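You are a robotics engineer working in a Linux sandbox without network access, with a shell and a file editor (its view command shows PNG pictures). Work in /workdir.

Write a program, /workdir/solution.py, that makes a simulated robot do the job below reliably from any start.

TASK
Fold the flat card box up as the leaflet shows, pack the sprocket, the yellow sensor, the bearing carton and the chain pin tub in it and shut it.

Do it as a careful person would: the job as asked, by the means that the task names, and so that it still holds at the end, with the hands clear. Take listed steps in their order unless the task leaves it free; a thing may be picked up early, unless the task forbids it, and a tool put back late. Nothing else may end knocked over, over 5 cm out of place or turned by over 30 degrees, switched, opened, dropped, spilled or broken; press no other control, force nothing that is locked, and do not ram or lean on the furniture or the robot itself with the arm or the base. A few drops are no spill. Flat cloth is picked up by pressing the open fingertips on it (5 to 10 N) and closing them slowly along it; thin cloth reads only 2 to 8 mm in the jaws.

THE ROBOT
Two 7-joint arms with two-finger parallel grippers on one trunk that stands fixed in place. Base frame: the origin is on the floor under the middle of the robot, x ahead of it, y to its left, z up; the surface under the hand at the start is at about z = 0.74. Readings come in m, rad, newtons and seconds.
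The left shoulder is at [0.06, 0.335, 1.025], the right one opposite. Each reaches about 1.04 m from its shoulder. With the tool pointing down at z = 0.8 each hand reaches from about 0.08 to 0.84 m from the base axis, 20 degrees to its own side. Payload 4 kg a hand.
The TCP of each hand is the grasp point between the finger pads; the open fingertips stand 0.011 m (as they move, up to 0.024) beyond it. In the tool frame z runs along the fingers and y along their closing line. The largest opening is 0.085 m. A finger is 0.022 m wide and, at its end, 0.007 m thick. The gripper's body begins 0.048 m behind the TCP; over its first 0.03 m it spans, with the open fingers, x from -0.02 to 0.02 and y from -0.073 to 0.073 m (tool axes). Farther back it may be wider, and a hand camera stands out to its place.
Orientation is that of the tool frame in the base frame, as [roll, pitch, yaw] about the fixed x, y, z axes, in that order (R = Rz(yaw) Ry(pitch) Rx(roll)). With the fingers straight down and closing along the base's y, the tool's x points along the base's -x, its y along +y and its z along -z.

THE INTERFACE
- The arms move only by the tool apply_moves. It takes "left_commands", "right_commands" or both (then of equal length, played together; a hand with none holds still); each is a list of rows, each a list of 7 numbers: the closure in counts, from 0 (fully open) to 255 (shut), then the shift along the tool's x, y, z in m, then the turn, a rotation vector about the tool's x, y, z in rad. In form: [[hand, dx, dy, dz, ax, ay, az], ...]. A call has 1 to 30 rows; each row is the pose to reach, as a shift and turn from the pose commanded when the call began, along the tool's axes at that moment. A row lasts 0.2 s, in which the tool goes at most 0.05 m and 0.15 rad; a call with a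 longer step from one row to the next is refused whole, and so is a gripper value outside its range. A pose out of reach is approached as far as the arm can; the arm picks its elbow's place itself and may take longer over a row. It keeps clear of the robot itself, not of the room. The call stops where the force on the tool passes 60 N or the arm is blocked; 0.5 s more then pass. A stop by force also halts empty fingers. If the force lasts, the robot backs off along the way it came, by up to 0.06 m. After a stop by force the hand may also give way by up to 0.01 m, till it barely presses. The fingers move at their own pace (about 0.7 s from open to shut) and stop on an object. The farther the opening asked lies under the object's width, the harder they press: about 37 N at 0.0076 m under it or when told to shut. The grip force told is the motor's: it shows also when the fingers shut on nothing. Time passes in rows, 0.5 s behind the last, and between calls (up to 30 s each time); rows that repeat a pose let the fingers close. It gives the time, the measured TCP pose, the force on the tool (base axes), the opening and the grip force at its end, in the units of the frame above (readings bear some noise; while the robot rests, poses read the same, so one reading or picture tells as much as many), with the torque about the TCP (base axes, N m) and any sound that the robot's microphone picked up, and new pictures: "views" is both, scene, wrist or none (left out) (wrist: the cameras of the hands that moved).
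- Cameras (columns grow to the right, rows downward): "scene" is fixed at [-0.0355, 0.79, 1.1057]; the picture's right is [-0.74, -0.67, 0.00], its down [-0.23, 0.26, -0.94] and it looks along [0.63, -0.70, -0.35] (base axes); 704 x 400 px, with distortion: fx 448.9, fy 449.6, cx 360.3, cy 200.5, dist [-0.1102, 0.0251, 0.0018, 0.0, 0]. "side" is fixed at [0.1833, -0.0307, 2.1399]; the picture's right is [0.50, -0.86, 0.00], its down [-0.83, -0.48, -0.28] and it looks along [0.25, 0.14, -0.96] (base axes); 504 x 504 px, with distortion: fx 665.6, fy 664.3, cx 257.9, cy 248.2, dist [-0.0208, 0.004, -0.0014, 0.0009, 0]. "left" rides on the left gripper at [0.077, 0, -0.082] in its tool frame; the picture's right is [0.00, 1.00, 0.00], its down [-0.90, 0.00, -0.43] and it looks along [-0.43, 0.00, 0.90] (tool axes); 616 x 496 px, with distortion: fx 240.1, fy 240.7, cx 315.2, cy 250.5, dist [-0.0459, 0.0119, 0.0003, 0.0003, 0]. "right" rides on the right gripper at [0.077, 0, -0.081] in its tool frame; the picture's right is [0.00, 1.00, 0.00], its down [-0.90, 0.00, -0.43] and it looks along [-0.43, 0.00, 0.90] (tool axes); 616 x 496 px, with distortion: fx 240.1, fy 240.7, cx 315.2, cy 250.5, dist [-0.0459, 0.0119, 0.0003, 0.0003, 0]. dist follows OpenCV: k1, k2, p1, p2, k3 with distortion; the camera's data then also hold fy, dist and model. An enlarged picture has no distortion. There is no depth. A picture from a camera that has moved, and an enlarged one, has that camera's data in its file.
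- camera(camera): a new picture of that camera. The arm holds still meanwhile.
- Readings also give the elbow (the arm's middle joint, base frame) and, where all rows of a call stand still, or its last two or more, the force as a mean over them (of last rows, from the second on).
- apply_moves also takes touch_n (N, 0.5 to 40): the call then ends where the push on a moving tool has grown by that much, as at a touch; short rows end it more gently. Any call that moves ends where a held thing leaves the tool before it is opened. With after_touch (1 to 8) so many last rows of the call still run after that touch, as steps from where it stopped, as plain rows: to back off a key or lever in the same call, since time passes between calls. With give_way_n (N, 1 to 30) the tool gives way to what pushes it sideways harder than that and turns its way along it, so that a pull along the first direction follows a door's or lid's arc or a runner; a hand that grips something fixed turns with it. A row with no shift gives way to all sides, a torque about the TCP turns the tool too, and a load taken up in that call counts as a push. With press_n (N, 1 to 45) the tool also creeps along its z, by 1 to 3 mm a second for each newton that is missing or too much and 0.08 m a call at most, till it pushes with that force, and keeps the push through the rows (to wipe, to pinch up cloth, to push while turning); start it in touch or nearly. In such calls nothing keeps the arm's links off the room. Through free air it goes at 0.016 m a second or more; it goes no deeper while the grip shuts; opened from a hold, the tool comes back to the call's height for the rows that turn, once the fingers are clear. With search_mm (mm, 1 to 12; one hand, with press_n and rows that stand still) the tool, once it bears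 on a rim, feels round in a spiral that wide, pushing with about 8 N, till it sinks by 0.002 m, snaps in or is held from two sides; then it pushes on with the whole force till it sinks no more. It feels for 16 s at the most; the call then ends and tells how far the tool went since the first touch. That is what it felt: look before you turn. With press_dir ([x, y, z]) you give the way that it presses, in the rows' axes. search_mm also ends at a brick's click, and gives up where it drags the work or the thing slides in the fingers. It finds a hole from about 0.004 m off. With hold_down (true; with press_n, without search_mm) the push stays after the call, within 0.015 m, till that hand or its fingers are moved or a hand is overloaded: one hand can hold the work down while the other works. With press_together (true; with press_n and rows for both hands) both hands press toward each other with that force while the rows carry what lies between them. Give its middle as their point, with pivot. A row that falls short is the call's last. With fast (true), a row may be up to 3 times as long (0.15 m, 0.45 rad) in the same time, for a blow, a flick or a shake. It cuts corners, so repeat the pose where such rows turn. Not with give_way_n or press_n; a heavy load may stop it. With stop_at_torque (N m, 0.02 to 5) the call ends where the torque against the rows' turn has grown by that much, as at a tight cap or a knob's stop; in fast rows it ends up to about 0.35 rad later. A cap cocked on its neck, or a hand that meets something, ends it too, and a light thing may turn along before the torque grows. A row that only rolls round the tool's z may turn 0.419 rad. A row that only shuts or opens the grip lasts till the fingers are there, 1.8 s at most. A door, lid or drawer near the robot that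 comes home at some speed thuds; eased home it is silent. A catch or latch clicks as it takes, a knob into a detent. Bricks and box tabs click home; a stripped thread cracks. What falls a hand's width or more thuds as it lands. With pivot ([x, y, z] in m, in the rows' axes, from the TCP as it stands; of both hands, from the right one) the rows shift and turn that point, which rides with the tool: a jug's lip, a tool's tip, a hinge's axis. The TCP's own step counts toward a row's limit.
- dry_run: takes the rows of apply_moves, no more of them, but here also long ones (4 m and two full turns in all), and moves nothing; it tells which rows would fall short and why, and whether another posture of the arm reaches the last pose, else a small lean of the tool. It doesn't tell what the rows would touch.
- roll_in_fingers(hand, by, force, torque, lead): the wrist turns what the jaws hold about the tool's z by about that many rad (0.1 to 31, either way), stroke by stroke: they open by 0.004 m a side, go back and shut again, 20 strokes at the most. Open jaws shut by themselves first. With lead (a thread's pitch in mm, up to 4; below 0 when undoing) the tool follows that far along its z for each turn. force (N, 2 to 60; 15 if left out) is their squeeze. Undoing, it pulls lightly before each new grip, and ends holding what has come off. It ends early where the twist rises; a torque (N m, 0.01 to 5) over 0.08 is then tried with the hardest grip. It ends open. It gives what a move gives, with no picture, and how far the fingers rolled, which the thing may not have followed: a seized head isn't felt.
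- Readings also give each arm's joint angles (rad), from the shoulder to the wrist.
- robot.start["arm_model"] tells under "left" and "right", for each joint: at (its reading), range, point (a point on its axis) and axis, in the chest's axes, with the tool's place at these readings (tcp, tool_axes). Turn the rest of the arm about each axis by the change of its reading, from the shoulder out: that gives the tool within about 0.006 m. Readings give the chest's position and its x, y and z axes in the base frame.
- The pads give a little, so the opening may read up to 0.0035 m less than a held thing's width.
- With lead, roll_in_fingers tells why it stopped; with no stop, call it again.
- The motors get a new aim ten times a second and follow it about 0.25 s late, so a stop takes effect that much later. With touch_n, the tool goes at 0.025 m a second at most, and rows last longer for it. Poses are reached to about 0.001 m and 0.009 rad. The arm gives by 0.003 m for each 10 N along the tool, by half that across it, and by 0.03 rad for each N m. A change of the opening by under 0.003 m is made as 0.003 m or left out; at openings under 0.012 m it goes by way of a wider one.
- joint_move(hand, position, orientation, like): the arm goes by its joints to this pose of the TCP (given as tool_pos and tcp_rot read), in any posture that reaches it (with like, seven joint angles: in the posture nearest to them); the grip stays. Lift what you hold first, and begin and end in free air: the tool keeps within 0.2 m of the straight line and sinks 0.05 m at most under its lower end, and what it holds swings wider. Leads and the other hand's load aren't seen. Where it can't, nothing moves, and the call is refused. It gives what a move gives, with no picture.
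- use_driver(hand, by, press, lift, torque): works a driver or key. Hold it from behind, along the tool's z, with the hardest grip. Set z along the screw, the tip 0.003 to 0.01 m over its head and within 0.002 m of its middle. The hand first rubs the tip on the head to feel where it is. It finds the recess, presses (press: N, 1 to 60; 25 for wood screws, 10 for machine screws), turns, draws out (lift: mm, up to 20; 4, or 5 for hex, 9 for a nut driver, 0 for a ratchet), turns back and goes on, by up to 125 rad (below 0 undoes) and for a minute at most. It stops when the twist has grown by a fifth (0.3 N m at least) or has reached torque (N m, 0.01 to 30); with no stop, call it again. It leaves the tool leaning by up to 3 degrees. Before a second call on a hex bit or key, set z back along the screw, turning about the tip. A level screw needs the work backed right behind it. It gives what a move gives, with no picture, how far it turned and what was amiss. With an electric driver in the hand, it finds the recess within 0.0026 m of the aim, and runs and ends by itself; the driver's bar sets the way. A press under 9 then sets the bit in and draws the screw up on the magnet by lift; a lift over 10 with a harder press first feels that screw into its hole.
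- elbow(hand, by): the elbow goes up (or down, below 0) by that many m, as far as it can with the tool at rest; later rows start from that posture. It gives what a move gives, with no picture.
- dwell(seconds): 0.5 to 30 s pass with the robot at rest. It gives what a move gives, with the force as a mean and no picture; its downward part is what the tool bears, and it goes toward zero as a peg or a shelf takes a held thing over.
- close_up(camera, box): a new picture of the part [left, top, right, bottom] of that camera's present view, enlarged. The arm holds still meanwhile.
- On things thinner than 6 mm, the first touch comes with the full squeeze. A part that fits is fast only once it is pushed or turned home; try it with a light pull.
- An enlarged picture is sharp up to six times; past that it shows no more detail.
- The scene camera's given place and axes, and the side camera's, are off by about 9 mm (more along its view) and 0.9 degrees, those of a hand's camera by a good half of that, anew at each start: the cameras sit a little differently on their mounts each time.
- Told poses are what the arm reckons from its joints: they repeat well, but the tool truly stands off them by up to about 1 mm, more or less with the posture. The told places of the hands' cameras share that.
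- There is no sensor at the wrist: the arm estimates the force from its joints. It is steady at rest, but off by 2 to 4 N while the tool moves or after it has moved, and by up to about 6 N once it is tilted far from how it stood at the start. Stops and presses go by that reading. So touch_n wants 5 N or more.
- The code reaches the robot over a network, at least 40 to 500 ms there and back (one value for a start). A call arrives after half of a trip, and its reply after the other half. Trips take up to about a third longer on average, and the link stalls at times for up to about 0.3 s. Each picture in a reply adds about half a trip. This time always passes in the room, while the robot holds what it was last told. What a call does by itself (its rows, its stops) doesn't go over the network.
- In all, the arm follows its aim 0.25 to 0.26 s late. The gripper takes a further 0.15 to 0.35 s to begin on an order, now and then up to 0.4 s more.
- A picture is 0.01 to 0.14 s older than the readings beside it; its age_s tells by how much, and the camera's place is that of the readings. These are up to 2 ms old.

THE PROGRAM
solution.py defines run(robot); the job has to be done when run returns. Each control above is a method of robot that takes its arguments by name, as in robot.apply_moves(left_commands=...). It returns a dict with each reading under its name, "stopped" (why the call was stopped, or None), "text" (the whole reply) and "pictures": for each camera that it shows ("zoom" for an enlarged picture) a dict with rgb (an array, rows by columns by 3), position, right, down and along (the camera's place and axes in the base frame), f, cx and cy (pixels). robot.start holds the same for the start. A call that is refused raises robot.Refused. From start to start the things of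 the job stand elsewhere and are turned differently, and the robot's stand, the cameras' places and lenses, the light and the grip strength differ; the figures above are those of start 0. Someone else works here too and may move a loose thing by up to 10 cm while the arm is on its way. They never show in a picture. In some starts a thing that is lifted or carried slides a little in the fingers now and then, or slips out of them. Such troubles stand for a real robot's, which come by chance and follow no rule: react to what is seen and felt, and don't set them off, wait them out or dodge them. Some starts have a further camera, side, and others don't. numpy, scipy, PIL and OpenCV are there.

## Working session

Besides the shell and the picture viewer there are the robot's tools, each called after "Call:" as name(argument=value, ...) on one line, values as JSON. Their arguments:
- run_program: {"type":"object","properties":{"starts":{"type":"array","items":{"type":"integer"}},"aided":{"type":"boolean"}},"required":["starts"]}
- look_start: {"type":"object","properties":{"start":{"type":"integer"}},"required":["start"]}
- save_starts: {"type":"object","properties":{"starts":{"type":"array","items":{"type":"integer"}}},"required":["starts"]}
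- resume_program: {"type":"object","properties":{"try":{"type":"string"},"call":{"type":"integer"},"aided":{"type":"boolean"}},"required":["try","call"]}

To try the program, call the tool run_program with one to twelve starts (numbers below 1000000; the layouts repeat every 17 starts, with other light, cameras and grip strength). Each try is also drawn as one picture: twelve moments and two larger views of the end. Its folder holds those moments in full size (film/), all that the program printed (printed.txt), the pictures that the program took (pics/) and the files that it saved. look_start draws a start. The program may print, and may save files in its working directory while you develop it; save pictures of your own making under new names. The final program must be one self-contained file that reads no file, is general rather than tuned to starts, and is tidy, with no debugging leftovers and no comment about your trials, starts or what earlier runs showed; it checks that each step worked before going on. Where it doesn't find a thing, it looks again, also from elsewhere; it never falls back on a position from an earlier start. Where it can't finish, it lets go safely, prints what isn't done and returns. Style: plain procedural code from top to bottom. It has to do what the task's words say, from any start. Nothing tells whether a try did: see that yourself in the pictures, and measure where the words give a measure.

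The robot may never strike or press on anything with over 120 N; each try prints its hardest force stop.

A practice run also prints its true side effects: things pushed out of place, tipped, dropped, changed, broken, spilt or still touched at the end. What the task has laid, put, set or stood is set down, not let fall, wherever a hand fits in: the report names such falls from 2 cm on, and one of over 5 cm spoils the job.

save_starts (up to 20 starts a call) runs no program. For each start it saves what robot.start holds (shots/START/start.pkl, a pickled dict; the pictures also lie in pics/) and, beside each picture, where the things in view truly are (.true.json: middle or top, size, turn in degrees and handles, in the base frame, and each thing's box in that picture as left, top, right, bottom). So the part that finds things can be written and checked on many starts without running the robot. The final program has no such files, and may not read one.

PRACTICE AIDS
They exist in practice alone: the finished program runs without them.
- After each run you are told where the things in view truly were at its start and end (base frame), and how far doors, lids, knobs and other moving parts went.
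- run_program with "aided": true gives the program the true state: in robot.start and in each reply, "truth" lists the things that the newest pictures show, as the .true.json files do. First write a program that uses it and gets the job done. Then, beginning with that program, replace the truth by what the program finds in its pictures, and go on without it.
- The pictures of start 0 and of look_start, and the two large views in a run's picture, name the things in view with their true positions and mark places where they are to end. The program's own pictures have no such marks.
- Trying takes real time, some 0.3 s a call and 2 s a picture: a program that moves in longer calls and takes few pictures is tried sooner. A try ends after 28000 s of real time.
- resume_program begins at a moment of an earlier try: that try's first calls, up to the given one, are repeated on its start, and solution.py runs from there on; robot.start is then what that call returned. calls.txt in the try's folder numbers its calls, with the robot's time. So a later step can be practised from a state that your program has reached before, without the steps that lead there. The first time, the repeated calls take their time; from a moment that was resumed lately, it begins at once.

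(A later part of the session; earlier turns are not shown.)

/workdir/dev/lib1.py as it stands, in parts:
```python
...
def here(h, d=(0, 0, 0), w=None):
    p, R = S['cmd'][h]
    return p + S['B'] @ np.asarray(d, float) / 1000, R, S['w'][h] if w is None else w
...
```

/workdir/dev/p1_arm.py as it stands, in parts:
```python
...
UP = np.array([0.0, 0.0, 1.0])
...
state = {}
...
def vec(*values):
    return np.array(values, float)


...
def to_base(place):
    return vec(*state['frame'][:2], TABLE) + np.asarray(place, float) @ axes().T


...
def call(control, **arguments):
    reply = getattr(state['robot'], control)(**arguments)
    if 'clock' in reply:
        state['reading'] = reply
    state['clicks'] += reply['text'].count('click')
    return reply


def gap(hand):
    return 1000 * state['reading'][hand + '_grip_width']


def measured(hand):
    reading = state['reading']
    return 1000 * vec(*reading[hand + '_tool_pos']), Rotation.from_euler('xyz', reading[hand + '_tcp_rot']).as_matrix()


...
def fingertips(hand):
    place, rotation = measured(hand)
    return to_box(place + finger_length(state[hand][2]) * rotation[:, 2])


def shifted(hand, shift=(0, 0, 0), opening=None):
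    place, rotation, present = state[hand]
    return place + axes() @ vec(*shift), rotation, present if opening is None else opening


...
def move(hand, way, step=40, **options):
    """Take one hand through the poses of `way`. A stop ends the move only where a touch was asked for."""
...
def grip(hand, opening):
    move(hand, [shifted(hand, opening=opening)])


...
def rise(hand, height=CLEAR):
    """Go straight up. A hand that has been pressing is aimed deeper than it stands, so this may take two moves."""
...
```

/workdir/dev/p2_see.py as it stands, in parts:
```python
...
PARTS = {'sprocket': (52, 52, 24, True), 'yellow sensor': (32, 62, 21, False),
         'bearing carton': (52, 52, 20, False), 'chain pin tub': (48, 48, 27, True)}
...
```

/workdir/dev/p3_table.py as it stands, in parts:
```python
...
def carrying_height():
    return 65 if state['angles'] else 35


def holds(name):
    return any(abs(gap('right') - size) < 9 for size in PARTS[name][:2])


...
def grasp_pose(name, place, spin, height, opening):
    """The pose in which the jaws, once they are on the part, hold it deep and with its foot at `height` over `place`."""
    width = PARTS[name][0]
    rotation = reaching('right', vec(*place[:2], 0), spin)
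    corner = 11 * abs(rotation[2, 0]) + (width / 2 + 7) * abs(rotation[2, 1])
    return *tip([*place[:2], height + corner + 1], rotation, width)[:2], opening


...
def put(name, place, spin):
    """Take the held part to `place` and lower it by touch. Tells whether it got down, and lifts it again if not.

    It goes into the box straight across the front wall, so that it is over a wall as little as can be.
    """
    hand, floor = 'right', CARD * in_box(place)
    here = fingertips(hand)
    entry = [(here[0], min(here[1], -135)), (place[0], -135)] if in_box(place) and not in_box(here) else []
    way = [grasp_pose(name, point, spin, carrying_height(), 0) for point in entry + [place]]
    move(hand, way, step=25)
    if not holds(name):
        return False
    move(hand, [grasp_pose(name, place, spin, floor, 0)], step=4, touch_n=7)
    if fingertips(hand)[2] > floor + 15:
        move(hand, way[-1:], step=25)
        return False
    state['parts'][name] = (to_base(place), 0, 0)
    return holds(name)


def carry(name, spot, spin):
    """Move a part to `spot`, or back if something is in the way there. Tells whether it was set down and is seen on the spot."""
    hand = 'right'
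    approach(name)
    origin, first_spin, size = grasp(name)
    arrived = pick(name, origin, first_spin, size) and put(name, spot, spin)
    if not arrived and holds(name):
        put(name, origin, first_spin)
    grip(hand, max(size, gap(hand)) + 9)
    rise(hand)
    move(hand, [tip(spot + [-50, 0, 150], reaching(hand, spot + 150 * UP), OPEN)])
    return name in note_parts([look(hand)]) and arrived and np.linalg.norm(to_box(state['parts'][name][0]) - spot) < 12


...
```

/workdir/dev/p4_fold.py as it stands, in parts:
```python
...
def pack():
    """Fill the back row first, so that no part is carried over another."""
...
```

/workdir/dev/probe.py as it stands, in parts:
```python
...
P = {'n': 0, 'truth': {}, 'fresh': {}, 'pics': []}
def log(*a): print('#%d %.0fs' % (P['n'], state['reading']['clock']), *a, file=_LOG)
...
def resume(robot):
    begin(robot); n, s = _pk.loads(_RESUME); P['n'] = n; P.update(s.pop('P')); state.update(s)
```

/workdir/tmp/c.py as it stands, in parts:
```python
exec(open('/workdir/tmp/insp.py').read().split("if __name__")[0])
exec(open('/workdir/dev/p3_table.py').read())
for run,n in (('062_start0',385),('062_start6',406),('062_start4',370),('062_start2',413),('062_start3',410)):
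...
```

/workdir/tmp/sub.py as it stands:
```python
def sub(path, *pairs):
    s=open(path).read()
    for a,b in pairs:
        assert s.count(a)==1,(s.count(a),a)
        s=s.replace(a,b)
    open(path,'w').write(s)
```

View /workdir/tmp/m.png

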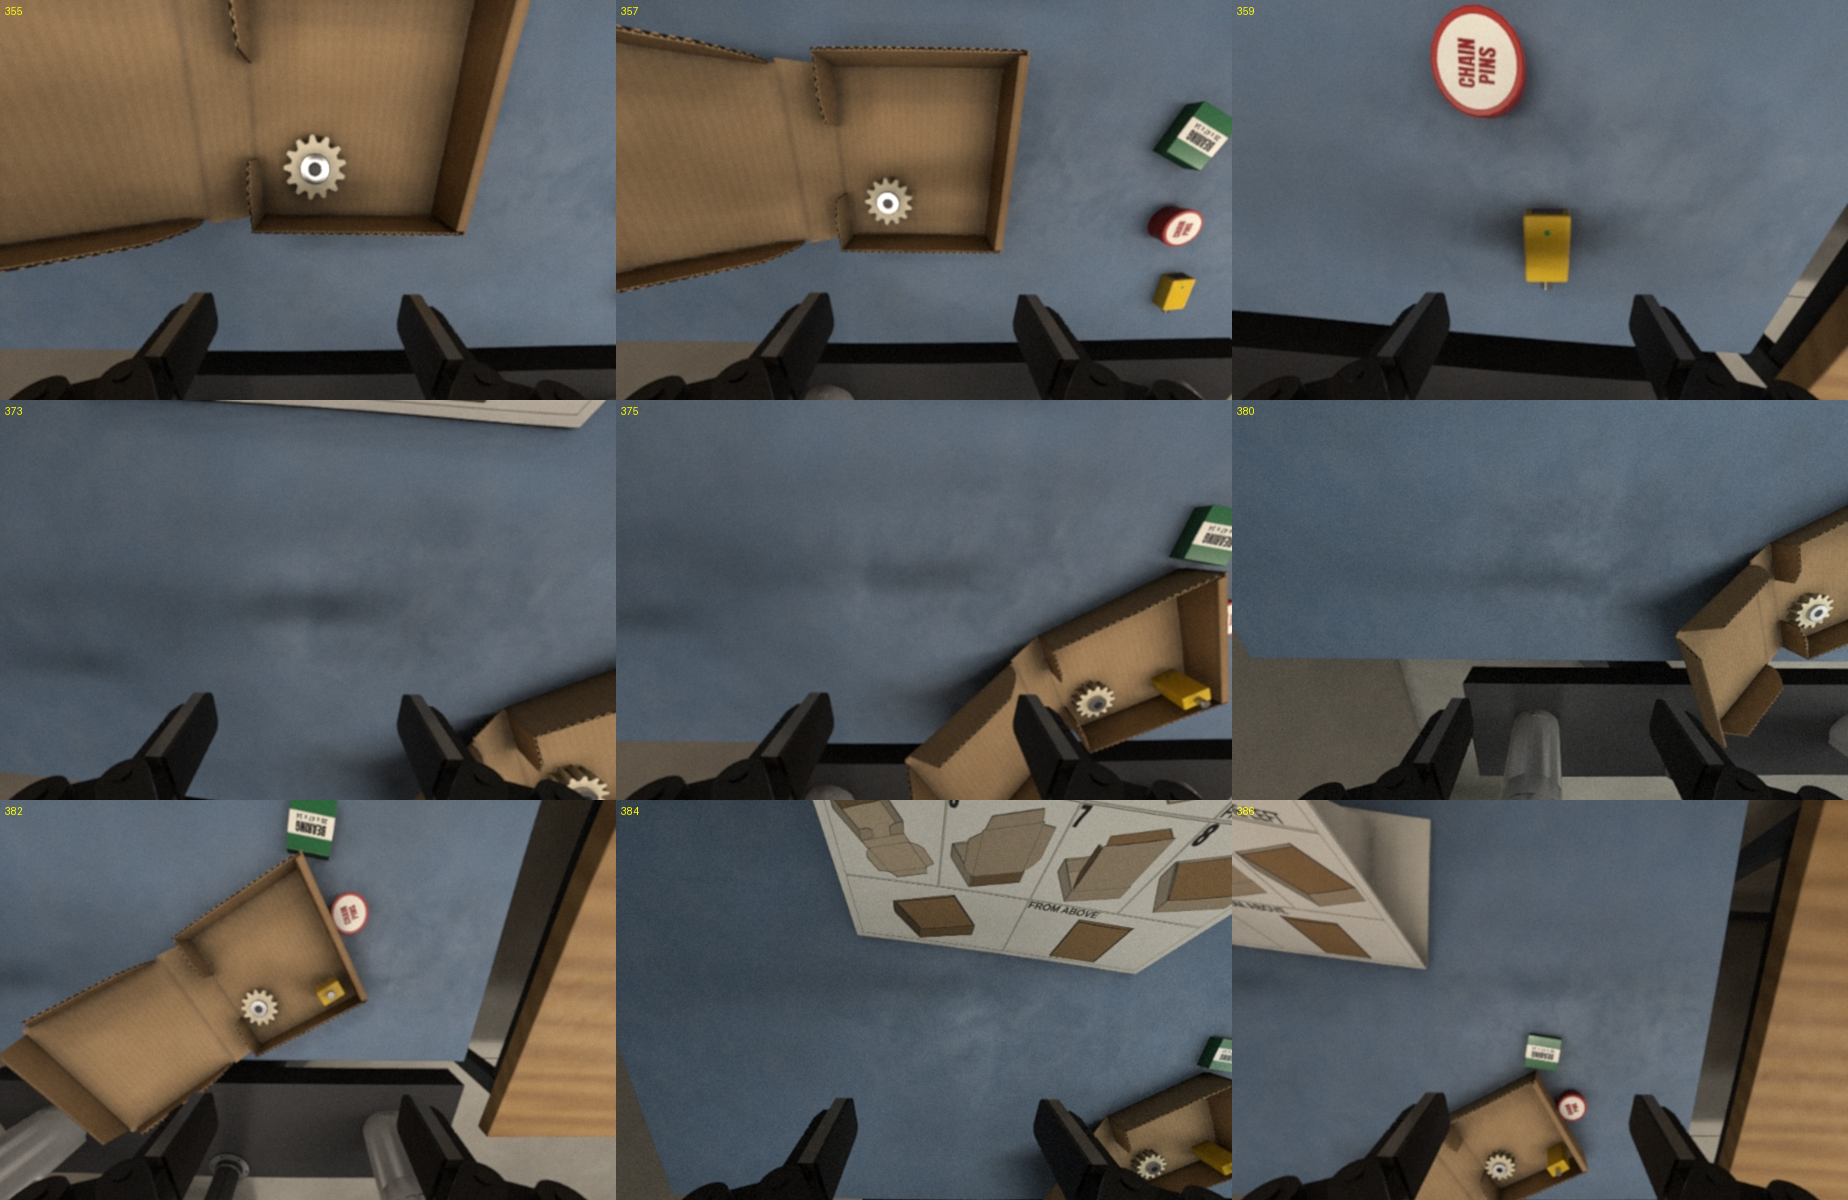

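```bash
cd /workdir && cat > dev/r1.py <<'E'
def run(robot):
    resume(robot)
    P['truth'] = {'x': 1}
    name = 'yellow sensor'
    def w(tag):
        call('camera', camera='right'); T = P['truth']; t = T[name]; p, R = measured('right')
        log(tag, 'in tool', (1000 * vec(*t['centre']) - p) @ R, 'tilt', t['tilt'], 'z %.0f' % (1000 * t['centre'][2] - 740), 'w%.1f' % gap('right'), 'lean %.0f' % np.degrees(np.arccos(-R[2, 2])), 'tips', fingertips('right'), 'fresh', P['fresh'][name] == P['n'])
    w('now')
    move('right', [grasp_pose(name, vec(40, 42, 0), 0, 30, 0)], step=4, touch_n=7)
    w('lower')
    move('right', [grasp_pose(name, vec(40, 42, 0), 0, 3, 0)], step=4, touch_n=7)
    w('down')
E
./mk 090_start207 364; sed -n 358,370p runs/090_start207/calls.txt
```

```text
ok
358 810.4 s apply_moves
359 810.6 s camera
360 812.0 s apply_moves
361 814.9 s apply_moves
362 816.7 s apply_moves
363 818.0 s apply_moves
364 823.9 s apply_moves
365 827.3 s apply_moves
366 829.2 s apply_moves
367 833.6 s apply_moves
368 834.8 s apply_moves
369 835.7 s apply_moves
370 837.0 s apply_moves
```

Call:
resume_program(try="090_start207", call=364, aided=true)

```text
start 207: the program ran to its end; ended at 830 s after 5 calls; force stops 0; side effects: spare eye is still touched; picture: runs/091_start207/film.png
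truly, at the start (base frame, m): flat card box middle [0.399, 0.15, 0.741], turned -23.0 degrees; sprocket middle [0.647, -0.079, 0.752], turned 9.0 degrees; flat card box inside top [0.399, 0.151, 0.743], turned -23.0 degrees; yellow sensor middle [0.311, -0.225, 0.75], turned 96.0 degrees; bearing carton middle [0.417, -0.088, 0.75], turned 38.0 degrees; chain pin tub middle [0.419, -0.177, 0.753], turned 0.0 degrees; flat card box right back ear middle [0.55, 0.211, 0.741], turned to 0.0 degrees (shut 90.0, open 0.0); flat card box back wall middle [0.444, 0.256, 0.741], turned to -0.0 degrees (shut 90.0, open 0.0); flat card box right side middle [0.505, 0.105, 0.741], turned to 0.0 degrees (shut 90.0, open 0.0); flat card box right lid wing middle [0.586, 0.32, 0.741], turned to 0.0 degrees (shut 90.0, open 0.0); flat card box lid middle [0.487, 0.358, 0.741], turned to 0.0 degrees (shut 90.0, open 0.0); leaflet middle [0.768, 0.195, 0.873], turned -97.0 degrees; flat card box left back ear middle [0.337, 0.301, 0.741], turned to 0.0 degrees (shut 90.0, open 0.0); flat card box left side middle [0.292, 0.195, 0.741], turned to 0.0 degrees (shut 90.0, open 0.0); flat card box right front ear middle [0.459, -0.003, 0.741], turned to -0.0 degrees (shut 90.0, open 0.0); flat card box front wall middle [0.353, 0.043, 0.741], turned to -0.0 degrees (shut 90.0, open 0.0)
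truly, at the end (base frame, m): flat card box middle [0.493, 0.185, 0.741], turned 4.0 degrees; sprocket middle [0.447, 0.215, 0.755], turned 64.0 degrees; flat card box inside top [0.493, 0.187, 0.743], turned 4.0 degrees; yellow sensor middle [0.528, 0.185, 0.756], turned 89.0 degrees; bearing carton middle [0.52, -0.161, 0.75], turned 67.0 degrees; chain pin tub middle [0.419, -0.177, 0.753], turned 0.0 degrees; flat card box right side middle [0.584, 0.192, 0.766], turned to 89.2 degrees (shut 90.0, open 0.0); flat card box right front ear middle [0.561, 0.101, 0.766], turned to 89.6 degrees (shut 90.0, open 0.0); flat card box inner wall middle [0.499, 0.101, 0.766], turned to 90.8 degrees (shut 90.0, open 0.0); flat card box wall top middle [0.499, 0.097, 0.79], turned to 88.3 degrees (shut 90.0, open 0.0); flat card box right back ear middle [0.551, 0.278, 0.766], turned to 89.2 degrees (shut 90.0, open 0.0); flat card box front wall middle [0.499, 0.093, 0.766], turned to 89.4 degrees (shut 90.0, open 0.0); flat card box back wall middle [0.485, 0.297, 0.754], turned to 31.5 degrees (shut 90.0, open 0.0); flat card box left side middle [0.401, 0.179, 0.766], turned to 89.2 degrees (shut 90.0, open 0.0); flat card box left front ear middle [0.436, 0.092, 0.766], turned to 89.6 degrees (shut 90.0, open 0.0); flat card box left back ear middle [0.422, 0.269, 0.766], turned to 89.5 degrees (shut 90.0, open 0.0)
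truly, parts that move: flat card box right back ear turns from 90 (shut) to 0 (open) degrees: 0 at the start, -12 to 157 on the way, 89.2 at the end; flat card box back wall turns from 90 (shut) to 0 (open) degrees: -0 at the start, -1.6 to 80.1 on the way, 31.5 at the end; flat card box right side turns from 90 (shut) to 0 (open) degrees: 0 at the start, 0 to 140.3 on the way, 89.2 at the end; flat card box right lid wing turns from 90 (shut) to 0 (open) degrees: 0 at the start, 0 to 154.7 on the way, 92.4 at the end; flat card box lid turns from 90 (shut) to 0 (open) degrees: 0 at the start, -1.1 to 1.9 on the way, -1.1 at the end; flat card box left back ear turns from 90 (shut) to 0 (open) degrees: 0 at the start, -21.4 to 157.4 on the way, 89.5 at the end; flat card box left side turns from 90 (shut) to 0 (open) degrees: 0 at the start, 0 to 143.7 on the way, 89.2 at the end; flat card box right front ear turns from 90 (shut) to 0 (open) degrees: -0 at the start, -12.1 to 158.6 on the way, 89.6 at the end
```

```bash
cd /workdir && ./lg; ls runs/091*/pics
```

```text
== runs/091_start207
#365 824s now in tool [-4.9 0.1 29.4] tilt 4 z 62 w32.1 lean 3 tips [39.2 43.2 67.5] fresh True
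#366 828s moved yellow sensor [1 0 -36] since #365
#367 828s lower in tool [-5.3 0.3 30 ] tilt 4 z 26 w32.1 lean 3 tips [40.5 43.4 32.2] fresh True
#368 829s STOP 5 (right hand): touch
#369 829s down in tool [-5.7 0.1 29.8] tilt 4 z 16 w32.1 lean 3 tips [39.9 43.2 22 ] fresh True
417_right.json
417_right.png
419_right.json
419_right.png
421_right.json
421_right.png
```

```bash
cd /workdir && python3 - <<'E'
import sys; sys.path.insert(0,'tmp')
from sub import sub
sub('dev/p3_table.py',("""    return 65 if state['angles'] else 35
""",'''    """High enough for a part that has slid down in the fingers to clear the walls, or else the other parts."""
    return 77 if state['angles'] else 50
'''),("""    return any(abs(gap('right') - size) < 9 for size in PARTS[name][:2])
""","""    return state['right'][2] == 0 and any(abs(gap('right') - size) < 9 for size in PARTS[name][:2])
"""),("Tells whether it got down, and lifts it again if not.","Tells whether it got down."),
("""    way = [grasp_pose(name, point, spin, carrying_height(), 0) for point in entry + [place]]
    move(hand, way, step=25)
""","""    move(hand, [grasp_pose(name, point, spin, max(here[2], carrying_height()), 0) for point in entry + [place]], step=25)
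"""),("""    if fingertips(hand)[2] > floor + 15:
        move(hand, way[-1:], step=25)
        return False
    state['parts'][name] = (to_base(place), 0, 0)
    return holds(name)
""","""    state['parts'][name] = (to_base(place), 0, 0)
    return holds(name) and fingertips(hand)[2] < floor + PARTS[name][2] + 4
"""),("""        put(name, origin, first_spin)
""","""        move(hand, [shifted(hand, 60 * UP)], step=25)
        put(name, origin, first_spin)
"""))
E
cat > dev/r1.py <<'E'
def run(robot):
    resume(robot)
    P['truth'] = {'x': 1}
    ok = put('yellow sensor', vec(40, 42, 0), 0)
    grip('right', 41); rise('right')
    state['packed'].add('yellow sensor')
    pack()
E
./mk 090_start207 363
```

```text
ok
```

Call:
resume_program(try="090_start207", call=363, aided=true)

```text
start 207: the program ran to its end; ended at 892 s after 35 calls; force stops 0; side effects: none; picture: runs/092_start207/film.png
truly, at the start (base frame, m): flat card box middle [0.399, 0.15, 0.741], turned -23.0 degrees; sprocket middle [0.647, -0.079, 0.752], turned 9.0 degrees; flat card box inside top [0.399, 0.151, 0.743], turned -23.0 degrees; yellow sensor middle [0.311, -0.225, 0.75], turned 96.0 degrees; bearing carton middle [0.417, -0.088, 0.75], turned 38.0 degrees; chain pin tub middle [0.419, -0.177, 0.753], turned 0.0 degrees; flat card box right back ear middle [0.55, 0.211, 0.741], turned to 0.0 degrees (shut 90.0, open 0.0); flat card box back wall middle [0.444, 0.256, 0.741], turned to -0.0 degrees (shut 90.0, open 0.0); flat card box right side middle [0.505, 0.105, 0.741], turned to 0.0 degrees (shut 90.0, open 0.0); flat card box right lid wing middle [0.586, 0.32, 0.741], turned to 0.0 degrees (shut 90.0, open 0.0); flat card box lid middle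 [0.487, 0.358, 0.741], turned to 0.0 degrees (shut 90.0, open 0.0); leaflet middle [0.768, 0.195, 0.873], turned -97.0 degrees; flat card box left back ear middle [0.337, 0.301, 0.741], turned to 0.0 degrees (shut 90.0, open 0.0); flat card box left side middle [0.292, 0.195, 0.741], turned to 0.0 degrees (shut 90.0, open 0.0); flat card box right front ear middle [0.459, -0.003, 0.741], turned to -0.0 degrees (shut 90.0, open 0.0); flat card box front wall middle [0.353, 0.043, 0.741], turned to -0.0 degrees (shut 90.0, open 0.0)
truly, at the end (base frame, m): flat card box middle [0.493, 0.143, 0.741], turned -1.0 degrees; sprocket middle [0.45, 0.18, 0.755], turned 60.0 degrees; flat card box inside top [0.493, 0.144, 0.743], turned -1.0 degrees; yellow sensor middle [0.527, 0.184, 0.753], turned 89.0 degrees; bearing carton middle [0.456, 0.107, 0.753], turned 179.0 degrees; chain pin tub middle [0.532, 0.11, 0.756], turned 43.0 degrees; flat card box lid flap middle [0.499, 0.42, 0.878], turned to 63.5 degrees (shut 90.0, open 0.0); flat card box wall top middle [0.491, 0.054, 0.79], turned to 88.9 degrees (shut 90.0, open 0.0); flat card box left side middle [0.401, 0.145, 0.766], turned to 89.1 degrees (shut 90.0, open 0.0); flat card box left front ear middle [0.428, 0.056, 0.766], turned to 89.6 degrees (shut 90.0, open 0.0); flat card box inner wall middle [0.491, 0.058, 0.766], turned to 90.3 degrees (shut 90.0, open 0.0); flat card box front wall middle [0.491, 0.051, 0.766], turned to 89.4 degrees (shut 90.0, open 0.0); flat card box left back ear middle [0.43, 0.232, 0.766], turned to 89.5 degrees (shut 90.0, open 0.0); flat card box left lid wing middle [0.41, 0.343, 0.831], turned to 89.7 degrees (shut 90.0, open 0.0); flat card box right front ear middle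 [0.553, 0.053, 0.766], turned to 89.6 degrees (shut 90.0, open 0.0); flat card box right side middle [0.585, 0.14, 0.766], turned to 89.1 degrees (shut 90.0, open 0.0)
truly, parts that move: flat card box right back ear turns from 90 (shut) to 0 (open) degrees: 0 at the start, -12 to 157 on the way, 89.3 at the end; flat card box back wall turns from 90 (shut) to 0 (open) degrees: -0 at the start, -1.6 to 80.1 on the way, 32.8 at the end; flat card box right side turns from 90 (shut) to 0 (open) degrees: 0 at the start, 0 to 140.3 on the way, 89.1 at the end; flat card box right lid wing turns from 90 (shut) to 0 (open) degrees: 0 at the start, 0 to 154.7 on the way, 92.4 at the end; flat card box lid turns from 90 (shut) to 0 (open) degrees: 0 at the start, -1.2 to 1.9 on the way, -1.2 at the end; flat card box left back ear turns from 90 (shut) to 0 (open) degrees: 0 at the start, -21.4 to 157.4 on the way, 89.5 at the end; flat card box left side turns from 90 (shut) to 0 (open) degrees: 0 at the start, 0 to 143.7 on the way, 89.1 at the end; flat card box right front ear turns from 90 (shut) to 0 (open) degrees: -0 at the start, -12.1 to 158.6 on the way, 89.6 at the end
```

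```bash
cd /workdir && ./lg; ./lg 090_start207 "tuck~60" 8; sed -n 338,350p runs/090_start207/calls.txt | tr '\n' ';'
```

```text
== runs/092_start207
#365 828s moved yellow sensor [1 0 -57] since #364
#365 828s STOP 18 (right hand): touch
#365 828s put yellow sensor True z21.6
#370 834s inspect r ok [492.6 142.3 -1.3] err[1 1] y0.3 true: FW=89.4 WT=88.9 IW=90.3 BW=32.9 tuck=63.5 NS=89.1 NFE=89.6 NBE=89.5 NW=89.7 FS=89.1 FFE=89.6 FBE=89.3 FW=92.4
#376 846s moved bearing carton [0 1 77] since #375
#376 846s pick bearing carton True w52.1 g23 vis err [0 0] tilt 0
#377 852s moved bearing carton [-63 267 -1] since #376
#378 857s moved bearing carton [1 0 -73] since #377
#378 857s put bearing carton True z1.1
#382 863s carry bearing carton True to [458 107] off [-2 0] vis err [0 0] tilt 0
#384 864s inspect r ok [491.5 142.3 -1.6] err[1 1] y0.6 true: lid=-1.1
#390 877s moved chain pin tub [0 0 78] since #389
#390 877s pick chain pin tub True w47.5 g23 vis err [-3 -1] tilt 0
#391 882s moved chain pin tub [113 285 -2] since #390
#392 886s moved chain pin tub [0 1 -72] since #391
#392 886s put chain pin tub True z2.7
#396 891s carry chain pin tub True to [531 107] off [0 4] vis err [-1 1] tilt 0
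#398 892s inspect r ok [491.2 142.4 -1.6] err[2 1] y0.6 true:
== runs/090_start207
Trouble with packing the parts: not all parts are in the box.
Not done: packing the parts, shutting the box.
338 773.7 s camera;339 776.9 s apply_moves;340 778.1 s apply_moves;341 779.0 s apply_moves;342 780.5 s apply_moves;343 780.7 s camera;344 784.0 s apply_moves;345 784.2 s camera;346 785.7 s apply_moves;347 788.6 s apply_moves;348 790.4 s apply_moves;349 791.7 s apply_moves;350 797.2 s apply_moves;
```

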